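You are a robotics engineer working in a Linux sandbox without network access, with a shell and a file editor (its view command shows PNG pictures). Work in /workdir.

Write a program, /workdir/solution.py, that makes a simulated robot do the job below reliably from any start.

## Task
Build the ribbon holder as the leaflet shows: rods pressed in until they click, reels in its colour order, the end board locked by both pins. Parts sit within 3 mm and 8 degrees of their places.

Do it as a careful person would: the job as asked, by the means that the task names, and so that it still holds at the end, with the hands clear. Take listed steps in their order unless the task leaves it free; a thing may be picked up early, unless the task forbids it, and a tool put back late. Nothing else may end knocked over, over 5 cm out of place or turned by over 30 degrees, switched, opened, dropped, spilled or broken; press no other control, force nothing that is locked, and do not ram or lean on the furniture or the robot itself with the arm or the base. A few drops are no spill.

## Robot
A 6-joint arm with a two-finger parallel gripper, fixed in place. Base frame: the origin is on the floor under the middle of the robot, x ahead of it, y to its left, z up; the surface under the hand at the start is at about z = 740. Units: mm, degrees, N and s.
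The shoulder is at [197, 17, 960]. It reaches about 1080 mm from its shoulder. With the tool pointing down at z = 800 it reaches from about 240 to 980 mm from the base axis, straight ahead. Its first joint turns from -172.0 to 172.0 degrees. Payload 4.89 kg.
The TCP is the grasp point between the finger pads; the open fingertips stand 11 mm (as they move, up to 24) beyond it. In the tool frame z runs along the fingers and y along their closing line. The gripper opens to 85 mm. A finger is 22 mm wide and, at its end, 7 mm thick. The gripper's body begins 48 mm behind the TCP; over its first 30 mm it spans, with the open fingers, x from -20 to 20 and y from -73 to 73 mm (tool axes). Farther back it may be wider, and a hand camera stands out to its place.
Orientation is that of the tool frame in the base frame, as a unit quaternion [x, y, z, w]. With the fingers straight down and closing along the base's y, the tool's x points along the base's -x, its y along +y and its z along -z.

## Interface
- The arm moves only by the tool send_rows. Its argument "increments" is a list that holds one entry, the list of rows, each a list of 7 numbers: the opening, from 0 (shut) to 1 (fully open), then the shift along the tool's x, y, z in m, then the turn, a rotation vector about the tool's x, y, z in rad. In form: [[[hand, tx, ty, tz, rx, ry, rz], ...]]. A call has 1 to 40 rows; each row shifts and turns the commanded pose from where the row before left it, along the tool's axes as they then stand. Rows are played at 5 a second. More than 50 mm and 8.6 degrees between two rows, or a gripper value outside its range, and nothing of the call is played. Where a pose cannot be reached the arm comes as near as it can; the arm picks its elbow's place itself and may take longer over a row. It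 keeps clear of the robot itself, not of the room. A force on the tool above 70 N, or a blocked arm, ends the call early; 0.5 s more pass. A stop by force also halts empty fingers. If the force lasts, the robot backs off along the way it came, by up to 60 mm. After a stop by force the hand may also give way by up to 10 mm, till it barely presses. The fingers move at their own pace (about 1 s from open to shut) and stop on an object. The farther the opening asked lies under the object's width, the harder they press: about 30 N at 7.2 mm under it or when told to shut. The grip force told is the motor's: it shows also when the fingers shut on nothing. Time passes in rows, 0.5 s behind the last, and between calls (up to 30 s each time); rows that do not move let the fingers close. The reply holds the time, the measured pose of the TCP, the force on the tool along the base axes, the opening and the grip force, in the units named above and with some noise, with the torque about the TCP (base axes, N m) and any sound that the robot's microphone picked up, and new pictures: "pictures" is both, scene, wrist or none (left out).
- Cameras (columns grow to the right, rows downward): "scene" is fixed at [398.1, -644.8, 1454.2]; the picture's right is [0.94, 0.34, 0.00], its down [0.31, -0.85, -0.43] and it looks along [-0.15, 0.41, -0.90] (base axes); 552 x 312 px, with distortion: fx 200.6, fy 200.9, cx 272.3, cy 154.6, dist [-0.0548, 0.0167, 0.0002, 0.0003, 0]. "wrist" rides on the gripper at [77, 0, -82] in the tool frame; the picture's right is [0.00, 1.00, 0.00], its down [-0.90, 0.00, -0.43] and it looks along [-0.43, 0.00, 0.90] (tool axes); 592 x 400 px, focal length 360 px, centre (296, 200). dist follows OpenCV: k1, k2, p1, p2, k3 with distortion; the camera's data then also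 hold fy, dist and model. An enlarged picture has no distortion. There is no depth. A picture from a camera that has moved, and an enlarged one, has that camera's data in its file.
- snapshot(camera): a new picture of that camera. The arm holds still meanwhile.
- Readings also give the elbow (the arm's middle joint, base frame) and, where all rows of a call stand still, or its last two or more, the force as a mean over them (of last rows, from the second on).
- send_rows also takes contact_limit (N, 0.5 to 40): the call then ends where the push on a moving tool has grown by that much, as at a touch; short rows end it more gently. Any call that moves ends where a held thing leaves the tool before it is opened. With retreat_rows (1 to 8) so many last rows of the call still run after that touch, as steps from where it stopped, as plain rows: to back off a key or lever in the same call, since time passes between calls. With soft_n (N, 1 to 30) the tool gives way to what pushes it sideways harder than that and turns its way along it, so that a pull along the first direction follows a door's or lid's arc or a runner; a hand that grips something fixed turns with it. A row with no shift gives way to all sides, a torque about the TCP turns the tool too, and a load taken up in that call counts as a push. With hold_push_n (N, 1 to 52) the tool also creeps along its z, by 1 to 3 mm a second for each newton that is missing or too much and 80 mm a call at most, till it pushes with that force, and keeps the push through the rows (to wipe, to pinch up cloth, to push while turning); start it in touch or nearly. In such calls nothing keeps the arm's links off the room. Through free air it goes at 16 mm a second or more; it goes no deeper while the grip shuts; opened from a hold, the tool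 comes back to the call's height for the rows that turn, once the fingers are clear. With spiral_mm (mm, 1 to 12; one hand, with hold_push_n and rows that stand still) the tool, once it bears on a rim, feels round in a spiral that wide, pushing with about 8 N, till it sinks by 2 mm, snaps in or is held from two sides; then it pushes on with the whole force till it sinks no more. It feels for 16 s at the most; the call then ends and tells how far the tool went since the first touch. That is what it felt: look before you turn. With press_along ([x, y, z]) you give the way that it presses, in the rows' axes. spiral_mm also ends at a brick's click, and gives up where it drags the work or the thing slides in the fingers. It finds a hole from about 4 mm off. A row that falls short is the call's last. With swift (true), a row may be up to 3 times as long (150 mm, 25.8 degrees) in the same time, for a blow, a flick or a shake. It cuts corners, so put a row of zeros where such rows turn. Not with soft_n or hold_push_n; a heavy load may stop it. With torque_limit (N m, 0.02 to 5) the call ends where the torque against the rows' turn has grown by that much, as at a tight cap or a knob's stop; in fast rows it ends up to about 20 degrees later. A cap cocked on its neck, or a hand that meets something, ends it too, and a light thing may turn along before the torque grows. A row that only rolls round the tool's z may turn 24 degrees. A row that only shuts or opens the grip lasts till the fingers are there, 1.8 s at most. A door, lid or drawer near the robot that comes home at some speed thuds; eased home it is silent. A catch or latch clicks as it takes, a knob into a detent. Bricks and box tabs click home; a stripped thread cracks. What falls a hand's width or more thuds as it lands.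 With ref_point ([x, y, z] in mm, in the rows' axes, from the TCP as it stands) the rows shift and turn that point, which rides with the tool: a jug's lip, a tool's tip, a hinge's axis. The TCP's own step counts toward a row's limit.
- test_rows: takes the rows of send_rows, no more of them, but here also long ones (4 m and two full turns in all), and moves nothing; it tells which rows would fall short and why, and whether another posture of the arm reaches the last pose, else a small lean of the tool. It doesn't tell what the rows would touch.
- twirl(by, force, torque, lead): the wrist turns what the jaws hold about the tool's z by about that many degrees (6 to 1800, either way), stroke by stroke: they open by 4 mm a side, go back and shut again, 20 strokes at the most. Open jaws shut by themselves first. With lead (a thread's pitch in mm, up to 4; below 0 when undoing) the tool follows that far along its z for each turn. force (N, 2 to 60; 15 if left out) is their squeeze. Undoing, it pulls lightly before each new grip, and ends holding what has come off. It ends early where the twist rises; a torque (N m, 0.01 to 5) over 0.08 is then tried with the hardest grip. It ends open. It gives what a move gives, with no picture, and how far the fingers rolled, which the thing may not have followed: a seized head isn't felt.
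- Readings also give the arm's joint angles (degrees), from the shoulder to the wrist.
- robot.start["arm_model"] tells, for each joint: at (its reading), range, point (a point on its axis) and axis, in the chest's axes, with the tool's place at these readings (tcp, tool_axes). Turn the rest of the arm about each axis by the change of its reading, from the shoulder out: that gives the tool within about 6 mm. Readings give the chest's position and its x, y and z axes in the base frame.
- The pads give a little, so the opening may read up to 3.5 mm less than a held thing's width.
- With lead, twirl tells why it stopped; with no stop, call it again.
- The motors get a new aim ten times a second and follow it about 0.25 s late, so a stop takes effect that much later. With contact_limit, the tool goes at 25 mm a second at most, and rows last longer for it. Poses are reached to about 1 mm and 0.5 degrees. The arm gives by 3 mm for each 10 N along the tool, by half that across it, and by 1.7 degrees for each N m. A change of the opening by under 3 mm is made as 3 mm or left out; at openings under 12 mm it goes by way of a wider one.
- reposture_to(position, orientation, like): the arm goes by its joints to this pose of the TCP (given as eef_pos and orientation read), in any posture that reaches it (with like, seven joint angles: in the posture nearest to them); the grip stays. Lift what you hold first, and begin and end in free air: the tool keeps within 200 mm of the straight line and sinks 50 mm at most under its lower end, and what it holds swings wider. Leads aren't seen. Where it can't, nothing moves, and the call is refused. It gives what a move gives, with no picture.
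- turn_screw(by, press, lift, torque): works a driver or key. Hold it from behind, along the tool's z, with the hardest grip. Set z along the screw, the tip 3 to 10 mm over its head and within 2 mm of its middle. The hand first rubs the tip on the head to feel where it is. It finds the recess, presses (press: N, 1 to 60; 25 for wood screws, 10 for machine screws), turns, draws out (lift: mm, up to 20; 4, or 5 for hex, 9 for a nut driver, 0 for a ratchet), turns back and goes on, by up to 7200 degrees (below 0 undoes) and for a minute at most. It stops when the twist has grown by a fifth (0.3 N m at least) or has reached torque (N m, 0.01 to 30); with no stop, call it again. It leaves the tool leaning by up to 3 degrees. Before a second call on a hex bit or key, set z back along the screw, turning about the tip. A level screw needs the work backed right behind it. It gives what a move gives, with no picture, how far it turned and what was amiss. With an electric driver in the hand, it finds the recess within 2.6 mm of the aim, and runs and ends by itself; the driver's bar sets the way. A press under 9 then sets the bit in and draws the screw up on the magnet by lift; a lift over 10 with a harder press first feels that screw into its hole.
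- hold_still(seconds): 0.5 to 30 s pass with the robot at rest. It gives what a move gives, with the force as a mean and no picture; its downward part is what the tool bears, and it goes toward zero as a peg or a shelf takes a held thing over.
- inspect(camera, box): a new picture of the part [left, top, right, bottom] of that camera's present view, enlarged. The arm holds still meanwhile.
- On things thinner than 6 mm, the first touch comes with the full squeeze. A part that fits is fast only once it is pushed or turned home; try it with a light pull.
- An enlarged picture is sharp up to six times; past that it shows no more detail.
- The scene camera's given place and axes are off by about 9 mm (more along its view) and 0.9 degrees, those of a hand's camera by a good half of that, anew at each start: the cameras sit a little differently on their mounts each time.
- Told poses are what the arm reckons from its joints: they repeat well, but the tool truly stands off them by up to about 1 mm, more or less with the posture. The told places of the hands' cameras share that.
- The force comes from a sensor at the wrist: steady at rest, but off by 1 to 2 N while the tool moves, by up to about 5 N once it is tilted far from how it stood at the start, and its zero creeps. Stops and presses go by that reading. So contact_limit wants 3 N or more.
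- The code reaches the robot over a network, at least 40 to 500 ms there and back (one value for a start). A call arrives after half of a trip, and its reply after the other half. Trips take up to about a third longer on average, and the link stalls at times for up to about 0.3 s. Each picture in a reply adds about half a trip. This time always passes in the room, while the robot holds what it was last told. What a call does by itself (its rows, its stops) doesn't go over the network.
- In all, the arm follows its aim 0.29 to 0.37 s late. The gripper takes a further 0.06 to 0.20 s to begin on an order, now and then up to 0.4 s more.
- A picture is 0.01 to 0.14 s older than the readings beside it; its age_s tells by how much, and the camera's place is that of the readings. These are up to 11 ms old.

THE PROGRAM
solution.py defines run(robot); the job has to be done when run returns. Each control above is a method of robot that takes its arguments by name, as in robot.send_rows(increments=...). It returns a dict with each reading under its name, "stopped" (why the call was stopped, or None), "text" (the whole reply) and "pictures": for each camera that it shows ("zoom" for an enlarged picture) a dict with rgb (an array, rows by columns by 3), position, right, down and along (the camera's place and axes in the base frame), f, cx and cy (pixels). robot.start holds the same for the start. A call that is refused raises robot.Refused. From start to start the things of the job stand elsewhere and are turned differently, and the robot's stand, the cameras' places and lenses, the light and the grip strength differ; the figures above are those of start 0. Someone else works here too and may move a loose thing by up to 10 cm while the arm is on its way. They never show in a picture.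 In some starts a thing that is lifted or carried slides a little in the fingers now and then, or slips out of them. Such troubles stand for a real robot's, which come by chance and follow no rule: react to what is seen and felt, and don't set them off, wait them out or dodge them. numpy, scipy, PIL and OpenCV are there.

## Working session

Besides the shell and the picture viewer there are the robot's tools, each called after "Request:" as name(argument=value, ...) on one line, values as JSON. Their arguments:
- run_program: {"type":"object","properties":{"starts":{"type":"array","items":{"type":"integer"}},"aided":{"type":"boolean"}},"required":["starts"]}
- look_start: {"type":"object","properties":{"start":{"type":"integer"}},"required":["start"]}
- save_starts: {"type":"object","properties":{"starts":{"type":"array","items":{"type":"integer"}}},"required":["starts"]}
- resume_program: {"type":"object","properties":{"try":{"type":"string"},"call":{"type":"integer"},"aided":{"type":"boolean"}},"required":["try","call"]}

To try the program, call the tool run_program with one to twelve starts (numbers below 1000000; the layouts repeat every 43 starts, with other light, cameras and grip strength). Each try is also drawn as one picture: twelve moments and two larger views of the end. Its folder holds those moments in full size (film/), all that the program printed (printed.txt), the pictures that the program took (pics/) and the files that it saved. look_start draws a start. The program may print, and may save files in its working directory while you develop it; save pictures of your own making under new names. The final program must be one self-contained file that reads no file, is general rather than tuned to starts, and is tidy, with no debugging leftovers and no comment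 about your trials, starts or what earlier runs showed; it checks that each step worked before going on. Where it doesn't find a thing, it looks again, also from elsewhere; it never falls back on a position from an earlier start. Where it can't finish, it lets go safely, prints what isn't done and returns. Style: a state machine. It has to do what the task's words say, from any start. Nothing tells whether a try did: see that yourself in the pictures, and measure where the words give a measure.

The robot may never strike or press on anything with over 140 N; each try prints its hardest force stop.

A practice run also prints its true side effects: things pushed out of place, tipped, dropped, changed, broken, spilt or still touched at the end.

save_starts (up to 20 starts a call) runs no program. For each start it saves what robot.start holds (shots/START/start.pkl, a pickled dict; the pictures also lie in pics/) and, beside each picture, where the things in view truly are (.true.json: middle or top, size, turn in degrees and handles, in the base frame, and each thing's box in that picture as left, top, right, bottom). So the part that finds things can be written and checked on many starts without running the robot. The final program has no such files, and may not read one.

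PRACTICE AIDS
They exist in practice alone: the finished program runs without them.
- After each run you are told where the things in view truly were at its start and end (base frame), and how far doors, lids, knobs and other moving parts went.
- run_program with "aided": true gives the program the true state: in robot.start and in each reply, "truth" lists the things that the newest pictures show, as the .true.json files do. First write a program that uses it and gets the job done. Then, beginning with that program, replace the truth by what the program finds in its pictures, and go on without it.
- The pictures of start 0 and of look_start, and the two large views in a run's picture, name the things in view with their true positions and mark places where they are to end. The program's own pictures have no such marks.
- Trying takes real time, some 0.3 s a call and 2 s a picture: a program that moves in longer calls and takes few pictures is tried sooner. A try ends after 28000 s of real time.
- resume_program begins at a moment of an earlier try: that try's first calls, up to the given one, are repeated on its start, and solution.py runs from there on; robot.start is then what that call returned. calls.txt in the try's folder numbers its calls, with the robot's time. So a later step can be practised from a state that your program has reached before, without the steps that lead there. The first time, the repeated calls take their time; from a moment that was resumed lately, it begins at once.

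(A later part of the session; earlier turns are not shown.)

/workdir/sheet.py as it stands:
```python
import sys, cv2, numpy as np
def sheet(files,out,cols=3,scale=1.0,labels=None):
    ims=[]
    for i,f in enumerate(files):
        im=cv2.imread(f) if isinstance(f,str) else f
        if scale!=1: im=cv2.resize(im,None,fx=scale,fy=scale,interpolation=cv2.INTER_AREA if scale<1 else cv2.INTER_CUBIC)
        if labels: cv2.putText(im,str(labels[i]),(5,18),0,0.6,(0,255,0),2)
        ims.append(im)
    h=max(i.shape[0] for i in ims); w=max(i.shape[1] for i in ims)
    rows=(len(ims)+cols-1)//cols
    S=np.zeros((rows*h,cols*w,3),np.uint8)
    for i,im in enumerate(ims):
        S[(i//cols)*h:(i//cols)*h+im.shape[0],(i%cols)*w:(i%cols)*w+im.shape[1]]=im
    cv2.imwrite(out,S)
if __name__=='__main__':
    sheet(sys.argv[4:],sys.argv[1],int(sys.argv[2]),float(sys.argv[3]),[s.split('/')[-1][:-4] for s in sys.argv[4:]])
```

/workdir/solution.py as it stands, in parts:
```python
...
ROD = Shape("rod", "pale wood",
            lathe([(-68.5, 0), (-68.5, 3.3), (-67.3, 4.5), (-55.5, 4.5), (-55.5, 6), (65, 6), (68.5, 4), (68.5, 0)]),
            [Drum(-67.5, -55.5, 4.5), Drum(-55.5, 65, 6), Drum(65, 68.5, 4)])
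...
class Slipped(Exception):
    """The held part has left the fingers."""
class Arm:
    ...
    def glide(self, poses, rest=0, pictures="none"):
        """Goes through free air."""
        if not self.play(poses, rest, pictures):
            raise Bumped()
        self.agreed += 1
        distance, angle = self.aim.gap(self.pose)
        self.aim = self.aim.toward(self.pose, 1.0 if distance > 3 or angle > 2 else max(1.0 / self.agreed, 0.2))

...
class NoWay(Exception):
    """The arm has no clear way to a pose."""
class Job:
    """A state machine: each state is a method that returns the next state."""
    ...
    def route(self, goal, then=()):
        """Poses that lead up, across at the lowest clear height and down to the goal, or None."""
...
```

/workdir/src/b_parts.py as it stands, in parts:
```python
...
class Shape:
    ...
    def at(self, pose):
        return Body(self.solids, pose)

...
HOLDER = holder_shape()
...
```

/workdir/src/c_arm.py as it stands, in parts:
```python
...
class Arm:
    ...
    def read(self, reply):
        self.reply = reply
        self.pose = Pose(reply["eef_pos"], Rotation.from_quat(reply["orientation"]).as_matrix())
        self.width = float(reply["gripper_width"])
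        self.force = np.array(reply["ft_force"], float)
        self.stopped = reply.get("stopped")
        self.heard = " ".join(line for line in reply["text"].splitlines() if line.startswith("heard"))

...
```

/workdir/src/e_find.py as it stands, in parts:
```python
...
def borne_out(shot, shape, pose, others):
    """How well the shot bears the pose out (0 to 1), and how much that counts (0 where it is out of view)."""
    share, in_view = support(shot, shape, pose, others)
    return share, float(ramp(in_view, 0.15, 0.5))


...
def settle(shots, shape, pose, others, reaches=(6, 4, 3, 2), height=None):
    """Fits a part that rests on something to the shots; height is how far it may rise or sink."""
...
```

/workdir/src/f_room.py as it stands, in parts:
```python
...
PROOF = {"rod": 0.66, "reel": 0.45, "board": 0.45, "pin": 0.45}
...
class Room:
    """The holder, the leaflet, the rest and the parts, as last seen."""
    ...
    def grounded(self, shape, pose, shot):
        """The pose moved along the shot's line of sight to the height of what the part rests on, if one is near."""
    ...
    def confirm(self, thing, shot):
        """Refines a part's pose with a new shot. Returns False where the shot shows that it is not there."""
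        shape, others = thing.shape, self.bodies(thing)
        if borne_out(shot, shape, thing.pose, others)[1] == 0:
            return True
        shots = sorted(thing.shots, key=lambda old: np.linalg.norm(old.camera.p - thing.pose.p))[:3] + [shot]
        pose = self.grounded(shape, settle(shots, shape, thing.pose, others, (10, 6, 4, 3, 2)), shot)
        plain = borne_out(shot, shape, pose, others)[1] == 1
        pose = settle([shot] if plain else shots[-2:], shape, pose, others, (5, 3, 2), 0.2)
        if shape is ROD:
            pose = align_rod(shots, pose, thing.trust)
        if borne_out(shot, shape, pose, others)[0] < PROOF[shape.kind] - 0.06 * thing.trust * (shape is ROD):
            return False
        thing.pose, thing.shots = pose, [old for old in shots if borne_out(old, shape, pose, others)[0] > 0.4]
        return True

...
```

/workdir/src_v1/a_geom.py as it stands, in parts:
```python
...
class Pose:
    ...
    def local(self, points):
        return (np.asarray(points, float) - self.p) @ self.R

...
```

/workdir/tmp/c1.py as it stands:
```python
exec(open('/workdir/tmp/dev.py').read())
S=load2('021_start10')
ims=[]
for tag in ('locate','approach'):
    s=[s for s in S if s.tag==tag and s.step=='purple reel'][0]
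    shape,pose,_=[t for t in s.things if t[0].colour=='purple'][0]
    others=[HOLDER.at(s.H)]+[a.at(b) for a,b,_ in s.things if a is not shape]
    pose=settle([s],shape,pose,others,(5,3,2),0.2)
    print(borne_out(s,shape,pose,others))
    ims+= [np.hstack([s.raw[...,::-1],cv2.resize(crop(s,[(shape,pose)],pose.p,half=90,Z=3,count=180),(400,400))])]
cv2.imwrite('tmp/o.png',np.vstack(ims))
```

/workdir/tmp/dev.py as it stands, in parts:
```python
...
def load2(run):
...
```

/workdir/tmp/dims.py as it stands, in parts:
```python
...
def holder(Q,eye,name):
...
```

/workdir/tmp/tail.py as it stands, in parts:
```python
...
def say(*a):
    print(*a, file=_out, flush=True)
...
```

```bash
cd /workdir; cat src/h_job.py
```

```text
# ---------------------------------------------------------------- the job

MOST_TRIES = 12
# kind: how far a part may be seen to stand out of its place
SLACK = {"rod": 3.0, "reel": 8.0, "board": 1.8, "pin": 4.0}


class NoWay(Exception):
    """The arm has no clear way to a pose."""


class Job:
    """A state machine: each state is a method that returns the next state."""

    def __init__(self, robot):
        self.arm, self.lens = Arm(robot), Lens()
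        self.steps, self.room = leaflet_steps(), None
        self.overview = []
        self.step = self.thing = self.grasp = self.held = self.mounting = self.site = None
        self.proud, self.jams, self.bumps = 0.0, 0, 0

    def run(self):
        state = self.seek_holder
        while state is not None:
            try:
                state = state()
            except Slipped:
                state = self.after_slip
            except (Bumped, NoWay, self.arm.robot.Refused):
                state = self.after_bump

    # ------------------------------------------------------------ moving and looking

    def shot(self):
        return Shot(self.arm.reply["pictures"]["wrist"], self.arm.pose, self.arm.width, self.lens)

    def hand(self):
        """Points over the hand and what it holds, in the tool frame."""
        points = hand_points(max(self.arm.width, self.arm.opening))
        return points if self.held is None else np.r_[points, self.held.at(self.thing.shape.extremes)]

    def arm_fits(self, pose):
        angles = self.arm.kinematics.solve(pose)
        if angles is None or self.room.leaflet is None:
            return angles is not None
        return LEAFLET.at(self.room.leaflet).distance(self.arm.kinematics.links(angles)).min() > 65

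    def route(self, goal, then=()):
        """Poses that lead up, across at the lowest clear height and down to the goal, or None."""
        arm, start, bodies, points = self.arm, self.arm.aim, self.room.bodies(), self.hand()
        if not self.arm_fits(goal):
            return None
        refusals = 0
        for height in np.arange(min(start.p[2], goal.p[2]), max(start.p[2], goal.p[2], 1080) + 20, 20):
            first, last = (Pose((*pose.p[:2], max(pose.p[2], height)), pose.R) for pose in (start, goal))
            across = arm.swing(first, last, 40)
            swept = (pose.at(points) for pose in [first] + across)
            if not all(clearance(bodies, hand) > 14 and hand[:, 2].min() > TABLE_Z + 55 for hand in swept):
                continue
            up = arm.steps(start, first, 25) + [first] if first.p[2] > start.p[2] + 0.5 else []
            down = [last, last] + arm.steps(last, goal, 25) if last.p[2] > goal.p[2] + 0.5 else []
            if all(clearance(bodies, pose.at(points)) > 1 for pose in down) and all(map(self.arm_fits, across[::2])):
                if arm.allows(up + across + down + list(then)):
                    return up + across + down
                refusals += 1
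                if refusals == 3:
                    break
        return None

    def go(self, goal, pictures="none"):
        poses = self.route(goal)
        if poses is None:
            raise NoWay()
        self.arm.glide(poses, 1, pictures)

    def look_at(self, target, distance, yaws, pitches=(5, 20, -12, 35)):
        """A shot of the target from the first of these directions that the arm can take, or None."""
        facing = heading(-self.room.holder.R[:, 0])
        bodies = self.room.bodies()
        for yaw in yaws:
            for pitch in pitches:
                goal = viewpoint(target, distance, facing + yaw, pitch)
                poses = self.route(goal) if clearance(bodies, goal.at(self.hand())) > 25 else None
                if poses is not None:
                    self.arm.glide(poses, 1, "wrist")
                    return self.shot()
        return None

    # ------------------------------------------------------------ planning

    def mounting_for(self, held, margin):
        """How the present part, so held, goes into its place with the hand clear of all else; or None."""
        bodies, holder = self.room.bodies(self.thing), self.room.holder
        on, _, off = OPENINGS[self.step.shape.kind]
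        for mounting in mountings(self.step):
            outside, entry = way_in(self.step.shape, mounting)
            tools = [holder * mounting.shifted(shift) * held.inv() for shift in (0, entry / 4, entry / 2, entry, outside)]
            checks = [(tools[0], off)] + [(tool, on) for tool in tools]
            if all(clearance(bodies, tool.at(hand_points(opening))) > margin for tool, opening in checks):
                if self.arm_fits(tools[0]) and self.arm_fits(tools[-1]):
                    return mounting
        return None

    def grasps(self):
        """Yields (pose of the part, hold) for the ways to take the present part that also serve to mount it."""
        kind, bodies = self.thing.shape.kind, self.room.bodies(self.thing)
        on, wide, _ = OPENINGS[kind]
        ways, shut, spread = holds(kind), hand_points(on), hand_points(wide)
        options = sorted(((a + b, pose, k) for a, pose in likenesses(self.thing, self.room.holder)
                          for k, (b, _) in enumerate(ways)), key=lambda option: option[0])
        for margin, tight in ((4.0, 1.2), (1.0, 0.3)):
            mountable = {}
            for _, pose, k in options:
                tool = pose * ways[k][1]
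                if tool.R[2, 2] > -0.66 or abs(tool.R[2, 1]) > 0.4 or mountable.get(k) is False:
                    continue
                swept = np.concatenate([tool.at(shut)] + [tool.at(spread) + rise * UP for rise in (0, 12, 28, 48)])
                if swept[:, 2].min() < TABLE_Z + 0.8 or distance_to(bodies, swept).min() < margin:
                    continue
                if k not in mountable:
                    mountable[k] = self.mounting_for(ways[k][1].inv(), tight) is not None
                if mountable[k] and self.arm_fits(tool):
                    yield pose, ways[k][1]

    # ------------------------------------------------------------ states: getting to know the room

    def seek_holder(self):
        arm, centre = self.arm, self.arm.kinematics.centre
        bearing = reel_bearing(arm.reply["pictures"]["scene"], centre)
        bearing = heading(arm.pose.p - centre) if bearing is None else bearing
        for reach, aside in grid((500, 620), (0, -35, 35, -70, 70)):
            goal = Pose(centre + rot_z(bearing + aside) @ (reach, 0, 1050), hand_down(bearing + aside))
            poses = arm.swing(arm.aim, goal, 40)
            if arm.allows(poses):
                arm.glide(poses, 1, "wrist")
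                shot = self.shot()
                holder = find_holder(shot)
                if holder is not None:
                    self.room, self.overview = Room(Pose((*holder.p[:2], TABLE_Z), holder.R)), [shot]
                    return self.calibrate
        return self.finish

    def calibrate(self):
        """Looks at the holder from several sides, to learn its pose and how the camera sits."""
        room, shots = self.room, self.overview
        shots += [self.look_at(room.holder.at((65, 90, 0)), 460, (-80, -50, 0))]
        room.leaflet = find_leaflet([shot for shot in shots if shot], room.holder)
        middle = room.holder.at((65, 0, 30))
        for yaw, pitches in ((-55, (5, 15)), (0, (-15, -5)), (55, (5, -5)), (0, (25, 15))):
            shots.append(self.look_at(middle, 290, (yaw, 0.6 * yaw), pitches))
        shots.append(self.look_at(middle, 230, (0,), (0, 10)))
        shots[:] = [shot for shot in shots if shot]
        guess = Guess(room.holder, (15, 15, 1), (0.1, 0.1, 3))
        room.holder = fit_edges(shots[1:], HOLDER, guess, (16, 12, 9, 6, 4, 3, 2, 2), lens=self.lens)
        self.lens.balance = white_balance(shots, room.holder)
        for shot in shots:
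            shot.colours.clear()
        return self.survey

    def survey(self):
        room = self.room
        views = (((-200, -30), 370, (0, -30, 30)), ((230, 60), 380, (0, -40, -80)), ((390, 0), 380, (-85, -120, -50, 180)))
        shots = [self.look_at(room.holder.at((*spot, 30)), distance, yaws, (-5, 10, 25)) for spot, distance, yaws in views]
        shots = [shot for shot in shots if shot]
        room.leaflet = find_leaflet(self.overview + shots, room.holder) or room.leaflet
        for step in sorted(self.steps, key=lambda step: step.shape.kind != "reel"):
            if step.shape is not ROD:
                room.discover(step.shape, self.overview[:1] + shots)
        room.cradle = [thing.pose.p for thing in room.loose if thing.shape.kind == "reel"]
        return self.study_rest

    def study_rest(self):
        """Takes two close looks at the board and the rest in which it stands."""
        room, shots = self.room, []
        board = next((thing for thing in room.loose if thing.shape is BOARD), None)
        for yaws, back in (((-40, 0, 40), 40), ((-95, -125, 75, -65), 70)):
            if board is not None:
                shot = self.look_at(board.pose.p - back * room.holder.R[:, 0], 260, yaws)
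                if shot is not None:
                    board, shots = room.refresh(board, shot), shots + [shot]
        if board is not None and shots:
            room.note_rest(board.pose, shots)
        return self.next_step

    # ------------------------------------------------------------ states: taking a part

    def next_step(self):
        self.step = next((step for step in self.steps if not step.done), None)
        if self.step is None:
            return self.finish
        self.step.tries += 1
        return self.locate if self.step.tries <= MOST_TRIES else self.finish

    def locate(self):
        """Takes a close look, from the side, at where the part was last seen."""
        room, shape = self.room, self.step.shape
        self.thing = next((thing for thing in room.loose if thing.shape is shape), None)
        if self.thing is None:
            return self.search
        yaws = {"board": (-50, -130, 50, 0), "reel": (-35, 35, 0, -70)}.get(shape.kind, (-75, 75, -110, -40, 0, 180))
        shot = self.look_at(self.thing.pose.p, 215, yaws)
        return self.approach if shot is None or self.still_there(shot) else self.next_step

    def still_there(self, shot):
        """Whether the shot shows the present part where it was. If not, that is where a search will begin."""
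        if self.room.refresh(self.thing, shot) is self.thing:
            return True
        self.search_from(self.thing.pose.p)
        return False

    def search_from(self, point):
        """Puts views of that spot, from three sides, first among those in which the present part is sought."""
        spot = np.array([*point[:2], TABLE_Z + 20])
        self.step.views[:0] = [(spot, 320, yaw) for yaw in (-20, -100, 60)]

    def search(self):
        """Goes through the views that are left; once there are none, through views of the whole table."""
        room, step, shots = self.room, self.step, []
        if not step.views:
            likely = np.array([-200 if step.shape.kind == "reel" else 330, -20, 20])
            spots = sorted(grid((-380, -170, 40, 250, 460), (-150, 110), [20]), key=lambda spot: np.linalg.norm(spot - likely))
            step.views = [(room.holder.at(spot), 340, (0, -90)[step.sweeps % 2]) for spot in [likely] + spots]
            step.sweeps += 1
        while step.views and step.sweeps <= 2:
            spot, distance, yaw = step.views.pop(0)
            shot = self.look_at(spot, distance, yaw + np.array([0, -40, 40, -90, 90, 180]))
            shots = shots[-1:] + [shot] * (shot is not None)
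            if shot is not None and room.discover(step.shape, shots):
                return self.next_step
        return self.search if step.sweeps < 2 else self.finish

    def approach(self):
        """Goes to just above the part and looks again, till the hand stands right."""
        arm, thing = self.arm, self.thing
        arm.opening = OPENINGS[thing.shape.kind][1]
        refused = []
        for pose, grasp in self.grasps():
            tool = pose * grasp
            if len(refused) < 40 and all(tool.gap(other)[1] > 11 for other in refused):
                poses = self.route(tool.shifted(48 * UP), arm.steps(tool.shifted(48 * UP), tool, 8))
                if poses is not None:
                    break
                refused.append(tool)
        else:
            return self.finish
        thing.pose, self.grasp = pose, grasp
        for _ in range(3):
            arm.glide(poses, 1, "wrist")
            if not self.still_there(self.shot()):
                break
            above = (thing.pose * grasp).shifted(48 * UP)
            distance, angle = above.gap(arm.pose)
            if distance < 5 and angle < 20:
                return self.take
            if distance > 25 or angle > 20:
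                break
            poses = arm.steps(arm.aim, above, 10)
        return self.next_step

    def take(self):
        arm, thing = self.arm, self.thing
        on, wide, _ = OPENINGS[thing.shape.kind]
        tool = thing.pose * self.grasp
        above = tool.shifted(42 * UP)
        arm.move(above)
        if arm.feel(tool, 5) or arm.pose.gap(tool)[0] < 2.5:
            arm.grip(0)
            if abs(arm.width - on) < 3.5:
                off = arm.pose.local(tool.p) * (1, 0, 1)
                self.room.loose.remove(thing)
                self.held, arm.held_width, self.jams = self.grasp.inv().shifted(off), arm.width, 0
                arm.move(arm.aim.shifted(22 * UP), pace=8)
                return self.carry
            arm.grip(wide)
        arm.move(above)
        return self.next_step

    def put_down(self):
        """Sets the held part down, to take it anew: the board on the plate, others where they were."""
        arm, room, thing = self.arm, self.room, self.thing
        place = room.holder * Pose((140, 0, PLATE_TOP + 36)) if thing.shape is BOARD else thing.pose
        places = [place * Pose(R=rot_z(flip)) for flip in (0, 180)[:1 + (thing.shape is not PIN)]]
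        for place in sorted(places, key=lambda place: (place * self.held.inv()).gap(arm.pose)[1] if thing.shape is BOARD
                            else (place * self.held.inv()).gap(thing.pose * self.grasp)[1]):
            tool = place * self.held.inv()
            poses = self.route(tool.shifted(24 * UP))
            if poses is not None:
                arm.glide(poses, 1)
                arm.feel(tool.shifted(-6 * UP), 4, 1.5)
                self.release(0.5)
                thing.pose, thing.trust = place, 2.0
                room.loose.insert(0, thing)
                return self.next_step
        return self.finish

    def release(self, lift=0.0):
        """Takes the load off the held part, opens the fingers a little and draws them away."""
        arm = self.arm
        arm.move(arm.pose.shifted(lift * UP))
        self.thing.pose, self.thing.shots, self.held = arm.pose * self.held, [], None
        arm.grip(OPENINGS[self.thing.shape.kind][2])
        arm.move(arm.aim * Pose((0, 0, -45)), pace=10)

    # ------------------------------------------------------------ states: mounting it

    def tool_at(self, shift):
        """The tool pose that has the held part at that shift from its place."""
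        return self.site * self.mounting.shifted(np.array(shift, float)) * self.held.inv()

    def off_place(self):
        """The held part's present shift from its place."""
        return self.site.local((self.arm.pose * self.held).p) - self.mounting.p

    def measure(self, shot):
        """Finds in one shot how the part lies in the fingers, and the holder behind it. Returns the agreement."""
        shape, tool = self.thing.shape, shot.tool
        share, pose = find_in_hand(shot, shape, tool * self.held)
        self.held = tool.inv() * pose
        others = [thing.body for thing in self.room.mounted] + [shape.at(pose)]
        guess = Guess(self.room.holder, (0.7, 0.7, 0.5), (0.05, 0.05, 0.15))
        self.site = fit_edges([shot], HOLDER, guess, (4, 3, 2), others)
        return share

    def carry(self):
        """Brings the part before its place and measures it there, till the two agree."""
        shape, self.site = self.step.shape, self.room.holder
        for _ in range(3):
            self.mounting = self.mounting_for(self.held, 1.2) or self.mounting_for(self.held, 0.0)
            if self.mounting is None:
                break
            outside, entry = way_in(shape, self.mounting)
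            self.go(self.tool_at(outside), "wrist")
            if self.measure(self.shot()) < 0.35:
                break
            distance, angle = self.tool_at(outside).gap(self.arm.pose)
            if distance < 4 and angle < 3:
                self.arm.trim(self.tool_at(entry))
                return getattr(self, "fit_" + shape.kind)
        return self.put_down

    def fit_rod(self):
        arm = self.arm
        arm.feel(self.tool_at((6, 0, 0)), 11, 3)
        if self.off_place()[0] > 10:
            return self.back_off
        self.step.clicked = "snap" in arm.heard
        arm.feel(self.tool_at((-9, 0, 0)), 24, 3)
        self.step.clicked |= "snap" in arm.heard
        return self.let_go

    def slide_on(self, height, limit):
        """Slides the held part along the rods to its place, giving way where they push it aside."""
        arm, free = self.arm, self.arm.force
        for _ in range(5):
            arrived = arm.feel(self.tool_at((0, 0, height)), limit, 4)
            aside = (arm.force - free) @ self.site.R * (0, 1, 1)
            if arrived or self.off_place()[0] < 2 or np.linalg.norm(aside) < 1.5:
                break
            self.site = self.site.shifted(self.site.R @ unit(aside))
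            arm.move(self.tool_at((self.off_place()[0], 0, height)))
        return self.back_off if self.off_place()[0] > 5 else self.let_go

    def fit_reel(self):
        return self.slide_on(0, 8)

    def fit_board(self):
        """Stands the board on the plate and grips it anew, which sets it level, then slides it over the rods."""
        arm = self.arm
        ahead = way_in(BOARD, self.mounting)[1][0]
        if arm.feel(self.tool_at((ahead, 0, -7)), 4, 1):
            return self.back_off
        arm.grip(OPENINGS["board"][0] + 5)
        arm.grip(0)
        arm.held_width = arm.width
        self.held = arm.pose.inv() * self.site * self.mounting.shifted(self.off_place() * (1, 1, 0))
        arm.trim(self.tool_at((ahead, 0, 0.4)))
        return self.slide_on(0.4, 10)

    def fit_pin(self):
        arm = self.arm
        arm.feel(self.tool_at((0, 0, -5)), 8, 1.5)
        return self.back_off if self.off_place()[2] > 5 else self.let_go

    def back_off(self):
        """The part did not go in: draws it out again, to measure it again or to take it anew."""
        self.jams += 1
        entry = way_in(self.step.shape, self.mounting)[1]
        self.arm.feel(self.tool_at(self.off_place() * (1 + self.step.inward) - self.step.inward * np.abs(entry)), 20)
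        return self.carry if self.jams < 3 and self.step.shape is not ROD else self.put_down

    def let_go(self):
        self.release()
        return self.check

    def check(self):
        """Looks whether the part is in its place, and how far it stands out of it."""
        room, step = self.room, self.step
        for yaws in ((0, -30, 30), (-60, 60, -90)):
            shot = self.look_at(room.holder.at(step.place.p), 215, yaws)
            proud = None if shot is None else room.stands_proud(step, shot)
            if proud is not None:
                break
        else:
            self.search_from(self.thing.pose.p)
            return self.next_step
        self.proud = proud
        if proud > SLACK[step.shape.kind] or (step.shape is ROD and not step.clicked and not step.pressed):
            return self.press
        self.thing.pose, step.done = room.holder * step.place, True
        room.mounted.append(self.thing)
        return self.next_step

    def press(self):
        """Pushes the part the rest of its way with the shut fingers."""
        arm, step = self.arm, self.step
        step.tries += 1
        if step.tries > MOST_TRIES:
            return self.finish
        arm.grip(0)
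        home, inward = self.room.holder * pusher(step), self.room.holder.R @ step.inward
        before = home.shifted(-(self.proud + 8) * inward)
        self.go(before.shifted(45 * UP))
        arm.feel(before, 5)
        force, beyond = (38, 13) if step.shape is ROD else (10, 1)
        arm.feel(home.shifted(beyond * inward), force, 3)
        step.clicked, step.pressed = step.clicked or "snap" in arm.heard, True
        arm.move(before, before.shifted(45 * UP))
        return self.check

    # ------------------------------------------------------------ states: trouble, and the end

    def after_slip(self):
        """The part has left the fingers: it may have stayed on its way in, else it lies near."""
        arm, thing = self.arm, self.thing
        thing.pose, thing.shots, self.held = arm.pose * self.held, [], None
        arm.feel(arm.aim.shifted(45 * UP), 15)
        arm.grip(OPENINGS[thing.shape.kind][1])
        self.search_from(thing.pose.p)
        off = self.room.holder.local(thing.pose.p) - self.step.place.p
        going_in = np.linalg.norm(off) < np.linalg.norm(way_in(thing.shape, self.step.place)[1])
        return self.check if going_in else self.next_step

    def after_bump(self):
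        """A move has failed: rises clear and tries the step again."""
        self.bumps += 1
        if self.room is None or self.step is None or self.bumps > 6:
            return self.finish if self.bumps < 10 else self.report
        self.arm.feel(self.arm.aim.shifted(40 * UP), 15)
        return self.next_step if self.held is None else self.carry if self.bumps % 2 else self.put_down

    def finish(self):
        """Leaves nothing in the hand and lifts it clear."""
        arm = self.arm
        if self.held is not None:
            arm.held_width = None
            arm.feel(Pose((*arm.aim.p[:2], TABLE_Z + 10), arm.aim.R), 4, 3)
            self.release(0.5)
        arm.feel(Pose((*arm.aim.p[:2], max(arm.aim.p[2], TABLE_Z + 200)), arm.aim.R), 10)
        return self.report

    def report(self):
        missing = [step.name for step in self.steps if not step.done]
        print("Not done: " + ", ".join(missing) if missing else "The ribbon holder is built.")
        return None


def run(robot):
    Job(robot).run()
```

```bash
cd /workdir; sed -e "s/021_start10/022_start10/" tmp/c1.py > tmp/c1b.py; python3 tmp/c1b.py; grep -n "end board" -A14 runs/022_start25/trace.txt | head -90; ls runs/022_start25 runs/022_start25/film
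```

```text
(0.6915174126625061, 1.0)
(0.706202507019043, 0.6666666666666669)
163:[408s c209] locate end board
164-     confirm True board [ 387.9 -119.6   51.5] moved [8.7 0.2] axis [ 54.3 -18.2  -0.1] true-est [ 0.5 -0.9 -0. ] tilt 0
165:[411s c211] approach end board
166-     confirm True board [ 387.7 -119.5   51.7] moved [0.3 0.3] axis [ 54.3 -18.3   0.1] true-est [ 0.7 -0.9 -0.2] tilt 0
167:[415s c213] take end board
168-     rows 10 lim 5 tcp [ 387.6 -119.3   93.3] off None F [ 1.  -0.4  0.7] w 30.0  []
169:[423s c217] carry end board
170-     rows 33 lim None tcp [352.  -98.7 135.2] off [241.3 -98.8  43.6] F [ 1.1 -0.6  0.3] w 0.0 stopped in row 7: the held thing left the tool; the commanded pose is  []
171-   EXC Slipped stopped in row 7: the held thing left the tool; the commanded pose is now the measured one 
172:[426s c219] after_slip end board
173-     rows 10 lim 15 tcp [351.8 -98.6 180.4] off None F [ 0.6 -0.5 -0.3] w 0.0  []
174:[431s c221] next_step end board
175:[431s c221] locate end board
176:[431s c221] search end board
177-     refused row 8 (row 8: the arm would meet the robot's body; short by 9.0 mm and 7.0 degrees; no clear posture reaches the last pose from here; it does with the of 8
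178-     refused row 10 (row 10: the arm would meet the robot's body; short by 8.0 mm and 7.0 degrees; no clear posture reaches the last pose from here; it does with t of 10
179-     refused row 11 (row 11: the arm would meet the robot's body; short by 7.0 mm and 7.0 degrees; no clear posture reaches the last pose from here; it does with t of 11
180-     refused row 4, 5, 6, 7, 8 (row 4: the arm would meet the robot's body; short by 12.0 mm and 6.0 degrees; no clear posture reaches the last pose from here; it  of 8
181-     refused row 6, 7, 8, 9, 10 (row 6: the arm would meet the robot's body; short by 12.0 mm and 6.0 degrees; no clear posture reaches the last pose from here; it of 10
182-     refused row 7, 8, 9, 10, 11 (row 7: the arm would meet the robot's body; short by 11.0 mm and 6.0 degrees; no clear posture reaches the last pose from here; i of 13
183-     discover board white None
184-     discover board white None
185-     discover board white None
186:[447s c233] search end board
187-     discover board white None
188-     discover board white None
189-     discover board white None
190-     refused row 6, 7, 8, 9 (row 6: the arm would meet the robot's body; short by 31.0 mm and 0.0 degrees; no clear posture reaches the last pose from here; it doe of 9
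191-     refused row 8, 9, 10, 11 (row 8: the arm would meet the robot's body; short by 32.0 mm and 0.0 degrees; no clear posture reaches the last pose from here; it d of 13
192-     refused row 9, 10, 11, 12 (row 9: the arm would meet the robot's body; short by 32.0 mm and 0.0 degrees; no clear posture reaches the last pose from here; it  of 15
193-     refused row 6, 7, 8, 9, 10 (row 6: the arm would meet the robot's body; short by 37.0 mm and 2.0 degrees; no clear posture reaches the last pose from here; it of 10
194-     refused row 5, 6, 7, 8, 9, 10 (row 5: the arm would meet the robot's body; short by 3.0 mm and 0.0 degrees; no clear posture reaches the last pose from here;  of 12
195-     refused row 7, 8, 9, 10, 11, 12 (row 7: the arm would meet the robot's body; short by 3.0 mm and 0.0 degrees; no clear posture reaches the last pose from here of 15
196-     discover board white None
197-     refused row 1, 2, 3, 4, 5, 6, 7 (row 1: the arm would meet the robot's body; short by 14.0 mm and 1.0 degrees; no clear posture reaches the last pose from her of 7
198-     refused row 3, 4, 5, 6, 7, 8, 9, 11 (row 3: the arm would meet the robot's body; short by 14.0 mm and 1.0 degrees; no clear posture reaches the last pose from of 11
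199-     refused row 4, 5, 6, 7, 8, 9, 10, 12, 13 (row 4: the arm would meet the robot's body; short by 14.0 mm and 1.0 degrees; no clear posture reaches the last pose of 13
200-     refused row 1, 2, 3, 4, 5, 6, 7, 8 (row 1: the arm would meet the robot's body; short by 23.0 mm and 2.0 degrees; no clear posture reaches the last pose from  of 8
--
210:[490s c267] search end board
211-     discover board white None
212-     discover board white None
213-     discover board white None
214-     refused row 7, 8, 9 (row 7: the arm would meet the robot's body; short by 6.0 mm and 0.0 degrees; another posture of the arm reaches the last pose) of 9
215-     refused row 9, 10, 11 (row 9: the arm would meet the robot's body; short by 6.0 mm and 0.0 degrees; another posture of the arm reaches the last pose) of 13
216-     refused row 10, 11, 12 (row 10: the arm would meet the robot's body; short by 6.0 mm and 0.0 degrees; another posture of the arm reaches the last pose) of 15
217-     refused row 7, 8 (row 7: the arm would meet the robot's body; short by 16.0 mm and 1.0 degrees; no clear posture reaches the last pose from here; it does with of 8
218-     refused row 9, 10 (row 9: the arm would meet the robot's body; short by 18.0 mm and 1.0 degrees; no clear posture reaches the last pose from here; it does wit of 12
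219-     refused row 10, 11 (row 10: the arm would meet the robot's body; short by 18.0 mm and 1.0 degrees; no clear posture reaches the last pose from here; it does w of 14
220-     discover board white None
221-     refused row 1, 2, 3, 4, 5, 6, 7 (row 1: the arm would meet the robot's body; short by 6.0 mm and 1.0 degrees; another posture of the arm reaches the last pose of 7
222-     refused row 3, 4, 5, 6, 7, 8, 9 (row 3: the arm would meet the robot's body; short by 6.0 mm and 1.0 degrees; another posture of the arm reaches the last pose of 11
223-     refused row 4, 5, 6, 7, 8, 9, 10 (row 4: the arm would meet the robot's body; short by 6.0 mm and 1.0 degrees; another posture of the arm reaches the last pos of 13
224-     refused row 2, 3, 4, 5, 6 (row 2: the arm would meet the robot's body; short by 17.0 mm and 4.0 degrees; no clear posture reaches the last pose from here; it  of 6
--
242:[538s c309] finish end board
243-     rows 3 lim 10 tcp [-379.6  -57.   199.8] off None F [1.8 1.6 0.8] w 30.0  []
244:[540s c310] report end board
245-cpu 20.130978902
runs/022_start25:
calls.txt
film
film.png
log.pkl
pics
printed.txt
solution.py
trace.txt

runs/022_start25/film:
00_0s.png
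01_25s.png
02_51s.png
03_73s.png
04_97s.png
05_123s.png
06_174s.png
07_221s.png
08_280s.png
09_348s.png
10_437s.png
11_540s.png
```

View /workdir/tmp/o.png

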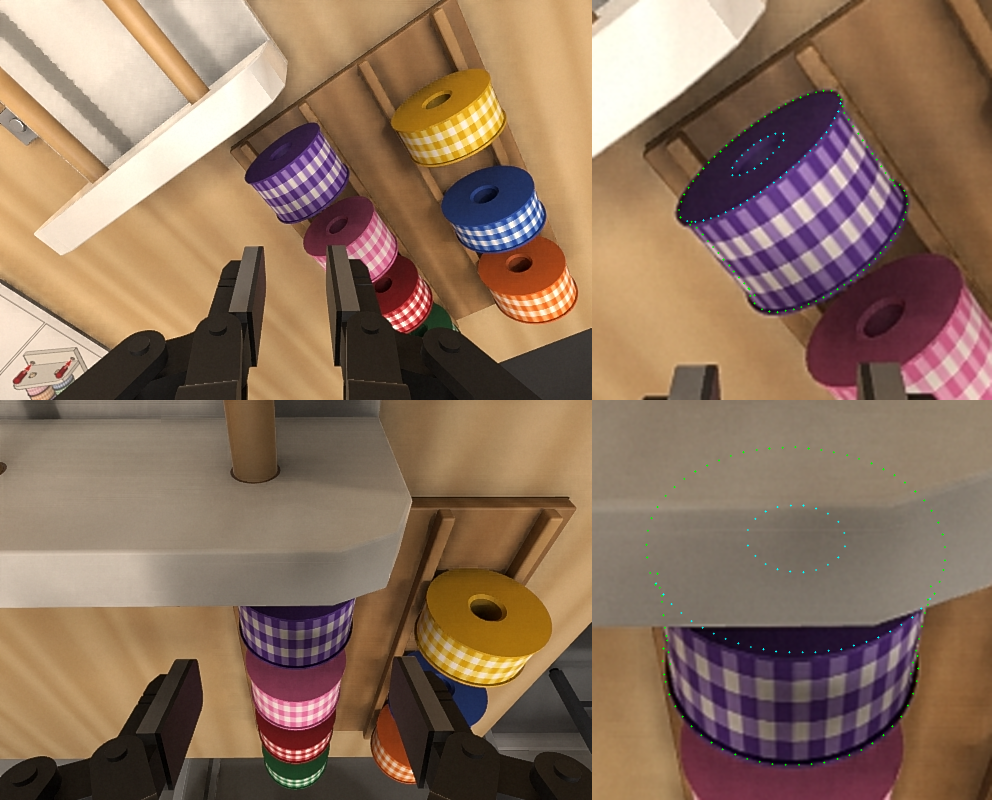

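```bash
cd /workdir; cat > tmp/c1c.py <<'E'
exec(open('/workdir/tmp/dev.py').read())
S=load2('022_start10')
loc=[s for s in S if s.tag=='locate' and s.step=='purple reel'][0]
s=[s for s in S if s.tag=='approach' and s.step=='purple reel'][0]
shape,pose,_=[t for t in s.things if t[0].colour=='purple'][0]
others=[HOLDER.at(s.H)]+[a.at(b) for a,b,_ in s.things if a is not shape]
print(s.H.local(pose.p), borne_out(s,shape,pose,others))
shots=[loc,s]
p=settle(shots,shape,pose,others,(10,6,4,3,2)); print(s.H.local(p.p),p.R[:,0]@s.H.R*57.3,borne_out(s,shape,p,others))
room=Room(s.H)
p=room.grounded(shape,p,s); print(s.H.local(p.p),borne_out(s,shape,p,others))
p=settle(shots,shape,p,others,(5,3,2),0.2); print(s.H.local(p.p),borne_out(s,shape,p,others))
print([ (t['name'],s.H.local(t['centre'])) for t in s.truth if 'purple' in t['name']])
for a,b,_ in s.things: print(a.kind,a.colour,s.H.local(b.p))
E
python3 tmp/c1c.py; grep -n "purple" -A3 runs/022_start10/trace.txt | head -40
```

```text
[-68.2 -47.   35.6] (0.30653783679008484, 0.6825396825396827)
[-68.8 -46.4  34.1] [57.3 -0.6  0.3] (0.7016351222991943, 0.6666666666666669)
[-67.1 -46.4  35.7] (0.5949435234069824, 0.6984126984126985)
[-68.4 -46.6  35. ] (0.49755918979644775, 0.6825396825396827)
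[('purple ribbon reel', array([-69.8, -47. ,  35.7]))]
reel purple [-68.2 -47.   35.6]
reel orange [-234.4 -132.6   32.6]
reel pink [-131.7  -45.    34.9]
reel red [-191.   -44.5   33.9]
reel yellow [ -88.6 -132.2   37.3]
reel green [-252.5  -44.3   31.7]
reel blue [-162.1 -133.3   32.6]
board white [463.4  -0.2  53.1]
pin red [360.6   6.9  24.9]
pin red [ 93.4 115.   19.1]
rod pale wood [55.5 38.  52. ]
rod pale wood [ 55.5 -38.   52. ]
4:     discover reel purple (array([-69.5, -46.3,  29.6]), 1, array([-57.3,   0.2,  -0.5]))
5-     discover reel orange (array([-234.4, -132.6,   32.6]), 1, array([-57.3,   0.5,  -0.4]))
6-     discover reel pink (array([-131.7,  -45. ,   34.9]), 1, array([-57.3,   0.2,  -0.1]))
7-     discover reel red (array([-191. ,  -44.5,   33.9]), 1, array([-57.3,   0.4,  -0.4]))
--
49:[120s c66] locate purple reel
50-     confirm True reel [-68.2 -47.   35.6] moved [6.1 0.5] axis [-57.3   0.1  -0. ] true-est [-1.6  0.   0.1] tilt 90
51:[123s c68] approach purple reel
52-     confirm False reel [-68.2 -47.   35.6] moved [0. 0.] axis [57.3 -0.1  0. ] true-est [-1.6  0.   0.1] tilt 90
53:     discover reel purple None
54:[126s c70] next_step purple reel
55:[126s c70] locate purple reel
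56:[126s c70] search purple reel
57:     discover reel purple (array([-69.7, -47.1,  32.6]), 1, array([-57.3,   0.5,  -0.3]))
58:[129s c72] next_step purple reel
59:[129s c72] locate purple reel
60-     confirm True reel [-68.2 -47.2  35.6] moved [3.3 0.5] axis [-57.3   0.   -0. ] true-est [-1.6  0.2  0.1] tilt 90
61:[131s c74] approach purple reel
62-     confirm False reel [-68.2 -47.2  35.6] moved [0. 0.] axis [57.3 -0.   0. ] true-est [-1.6  0.2  0.1] tilt 90
63:     discover reel purple None
64:[134s c76] next_step purple reel
65:[134s c76] locate purple reel
66:[134s c76] search purple reel
67:     discover reel purple (array([-69.7, -47. ,  33.3]), 1, array([-57.3,   0.7,  -0.3]))
68:[137s c78] next_step purple reel
69:[137s c78] locate purple reel
70-     confirm True reel [-68.5 -46.9  35.6] moved [2.6 0.6] axis [-57.3   0.2  -0. ] true-est [-1.3 -0.   0.1] tilt 90
71:[139s c80] approach purple reel
72-     confirm False reel [-68.5 -46.9  35.6] moved [0. 0.] axis [57.3 -0.2  0. ] true-est [-1.3 -0.   0.1] tilt 90
73:     discover reel purple None
74:[142s c82] next_step purple reel
75:[142s c82] locate purple reel
76:[142s c82] search purple reel
77:     discover reel purple (array([-69.9, -46.6,  32.6]), 1, array([-57.3,   0.7,  -0.3]))
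78:[145s c84] next_step purple reel
79:[145s c84] locate purple reel
80-     confirm True reel [-68.  -47.   35.6] moved [3.5 0.7] axis [-57.3   0.    0. ] true-est [-1.8  0.   0.1] tilt 90
81:[148s c86] approach purple reel
82-     confirm False reel [-68.  -47.   35.6] moved [0. 0.] axis [57.3 -0.  -0. ] true-est [-1.8  0.   0.1] tilt 90
83:     discover reel purple None
```

```bash
cd /workdir; cat > tmp/c4.py <<'E'
exec(open('/workdir/tmp/dev.py').read())
S=load2('022_start25')
ims=[s.raw[...,::-1] for s in S if s.step=='end board'][:6]
cv2.imwrite('tmp/o2.png',np.vstack([np.hstack(ims[:3]),np.hstack(ims[3:6])]))
for s in [s for s in S if s.step=='end board'][:4]: print([t for t in s.truth if 'board' in t['name']])
E
python3 tmp/c4.py
```

```text
[{'name': 'end board', 'centre': [111.0, -354.0, 791.0], 'size': [12.0, 156.0, 72.0], 'yaw': 161.0, 'tilt': 0, 'foot_top_z': [755.0, 827.0]}]
[{'name': 'end board', 'centre': [111.0, -354.0, 791.0], 'size': [12.0, 156.0, 72.0], 'yaw': 161.0, 'tilt': 0, 'foot_top_z': [755.0, 827.0]}]
[{'name': 'end board', 'centre': [83.0, -365.0, 769.0], 'size': [12.0, 156.0, 72.0], 'yaw': -19.0, 'tilt': 121, 'foot_top_z': [738.0, 799.0]}]
[{'name': 'end board', 'centre': [83.0, -365.0, 769.0], 'size': [12.0, 156.0, 72.0], 'yaw': -19.0, 'tilt': 121, 'foot_top_z': [738.0, 799.0]}]
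```

View /workdir/tmp/o2.png

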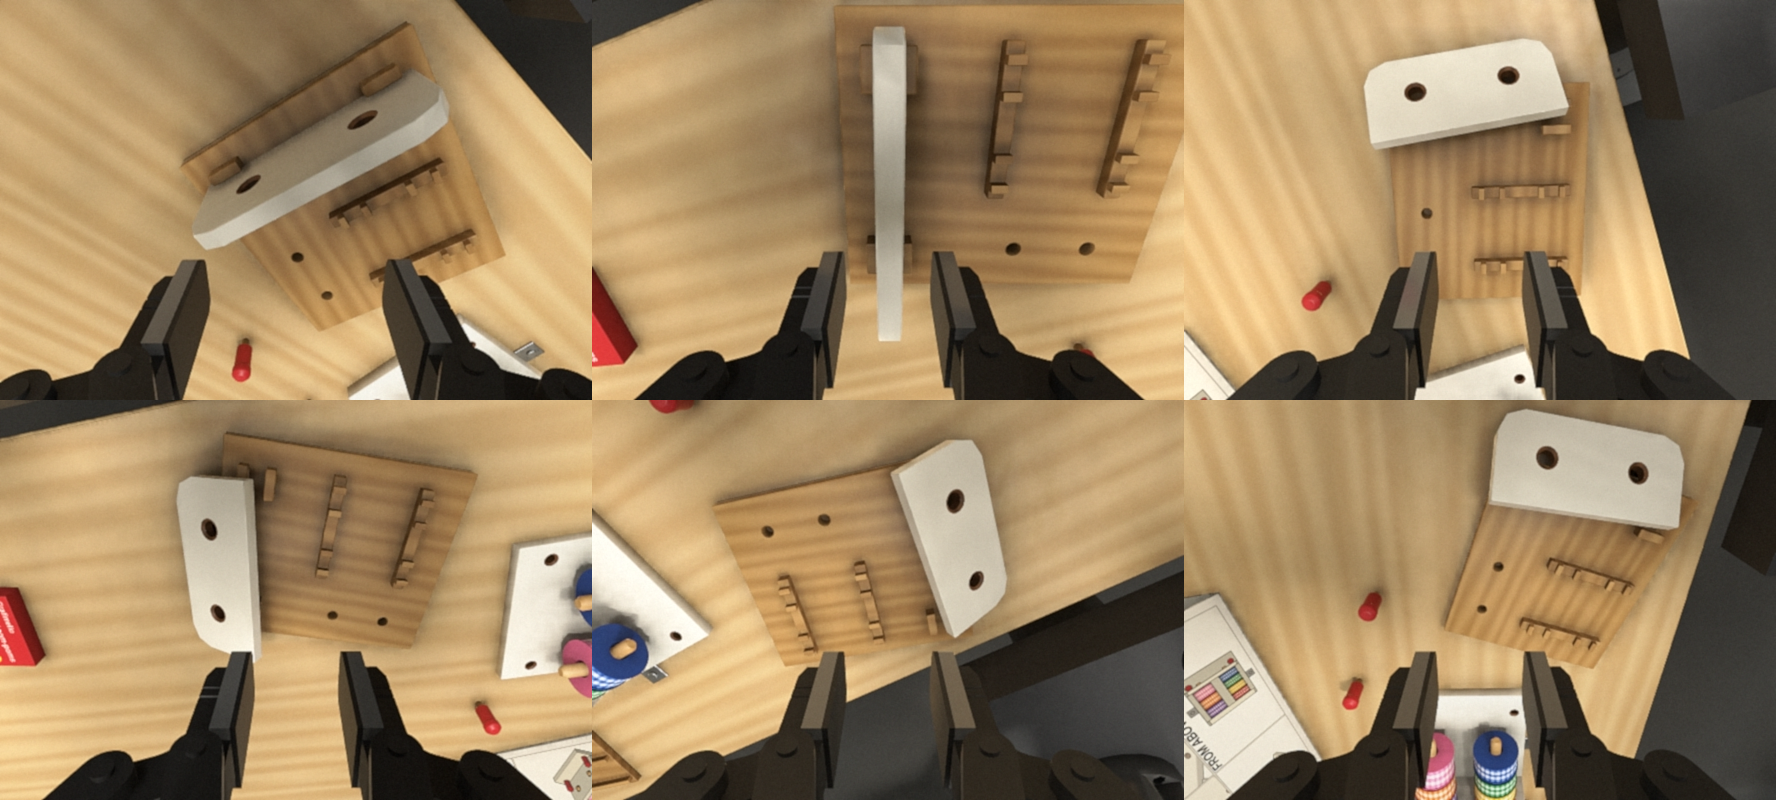

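```bash
cd /workdir; cp -r src src_v2; python3 - <<'E'
import re
p='src/f_room.py'; s=open(p).read()
s=s.replace('''        pose = self.grounded(shape, settle(shots, shape, thing.pose, others, (10, 6, 4, 3, 2)), shot)
''','''        joint = settle(shots, shape, thing.pose, others, (10, 6, 4, 3, 2))
        pose = self.grounded(shape, joint, shot)
''')
s=s.replace('''        if borne_out(shot, shape, pose, others)[0] < PROOF[shape.kind] - 0.06 * thing.trust * (shape is ROD):
            return False
''','''        share = max(borne_out(shot, shape, fit, others)[0] for fit in (joint, pose))
        if share < PROOF[shape.kind] - 0.06 * thing.trust * (shape is ROD):
            return False
''')
open(p,'w').write(s)
E
cat > tmp/drop.py <<'E'

# ---- development only: drops parts on purpose
_ONLY, _DROPS = ONLY_, DROPS_
_steps = leaflet_steps
def leaflet_steps():
    return [s for s in _steps() if any(w in s.name for w in _ONLY)]
_go = Job.go
_rng = np.random.default_rng()
_count = {}
def go(self, goal, pictures="none"):
    name = self.step.name if self.step else ''
    want = max([n for w, n in _DROPS.items() if w in name] + [0])
    if self.held is None or pictures != "wrist" or _count.get(name, 0) >= want:
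        return _go(self, goal, pictures)
    poses = self.route(goal)
    if poses is None:
        raise NoWay()
    _count[name] = _count.get(name, 0) + 1
    arm = self.arm
    k = int(_rng.integers(0, max(len(poses) - 2, 1)))
    if k > 30:
        arm.glide(poses[:k - 20]); poses = poses[k - 20:]; k = 20
    batch = poses[:k + 4]
    rows = arm.rows(batch)
    for row in rows[0][k:]:
        row[0] = min(1.0, (arm.width + 25) / 85)
    arm.read(arm.robot.send_rows(increments=rows, pictures="none"))
    arm.aim, arm.held_width = arm.pose, None
    say('   DROP', name, 'row', k, 'of', len(poses), self.room.holder.local((arm.pose * self.held).p), arm.heard)
    raise Slipped()
Job.go = go
E
cat > mkdrop.sh <<'E'
#!/bin/bash
# usage: mkdrop.sh "('rod','pin')" "{'rod':1}"
sed -e "s/ONLY_, DROPS_/$1, $2/" tmp/drop.py > tmp/drop_now.py
./build.sh tmp/tail.py tmp/drop_now.py
E
chmod +x mkdrop.sh; cat build.sh; cat odd.py; ./mkdrop.sh "('rod','pin')" "{'rod':1,'pin':1}"; tail -5 solution.py
```

```text
#!/bin/bash
# usage: build.sh [extra files]  -> solution.py
cd /workdir; cat src/[a-y]_*.py "$@" > solution.py; python3 -m py_compile solution.py
import sys,re,glob
import numpy as np
def nums(s): return [float(x) for x in re.findall(r'-?\d+\.?\d*(?:e-?\d+)?',s)]
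for d in sorted(sum((glob.glob(f'/workdir/runs/{a}*') for a in sys.argv[1:]),[]),key=lambda d:(d.split('/')[-1][:3],int(d.split('start')[-1]))):
    try: L=open(d+'/trace.txt').read().splitlines()
    except FileNotFoundError: continue
    print('==',d.split('/')[-1], L[-1][:12], L[-2][:30]); state=''
    for l in L:
        if l.startswith('['):
            state=l
            if re.search(r'\] (search|back_off|put_down|press|after_\w+|shove|upend\w*) ',l): print('  ',l)
        elif 'confirm False' in l or 'EXC' in l or 'proud None' in l or ('discover' in l and (l.strip().endswith('None') and 'survey' in state or not 'survey' in state and not l.strip().endswith('None'))) or 'thud' in l or 'NOTE' in l: print('  ',state[:40],'|',l.strip()[:170])
        elif 'measure' in l:
            n=nums(l.split('measure')[1])
            te=nums(l.split('true-est')[1])[:3] if 'true-est' in l else [0]
            if n[0]<0.5 or max(map(abs,n[1:4]))>3 or max(map(abs,n[4:7]))>3 or max(map(abs,te))>2.6: print('  ',state[:40],'|',l.strip()[:170])
        elif 'confirm True' in l and 'true-est' in l and 'approach' in state:
            te=nums(l.split('true-est')[1])[:3]
            if max(map(abs,te))>2.5: print('  ',state[:40],'|',l.strip()[:170])
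    arm.read(arm.robot.send_rows(increments=rows, pictures="none"))
    arm.aim, arm.held_width = arm.pose, None
    say('   DROP', name, 'row', k, 'of', len(poses), self.room.holder.local((arm.pose * self.held).p), arm.heard)
    raise Slipped()
Job.go = go
```

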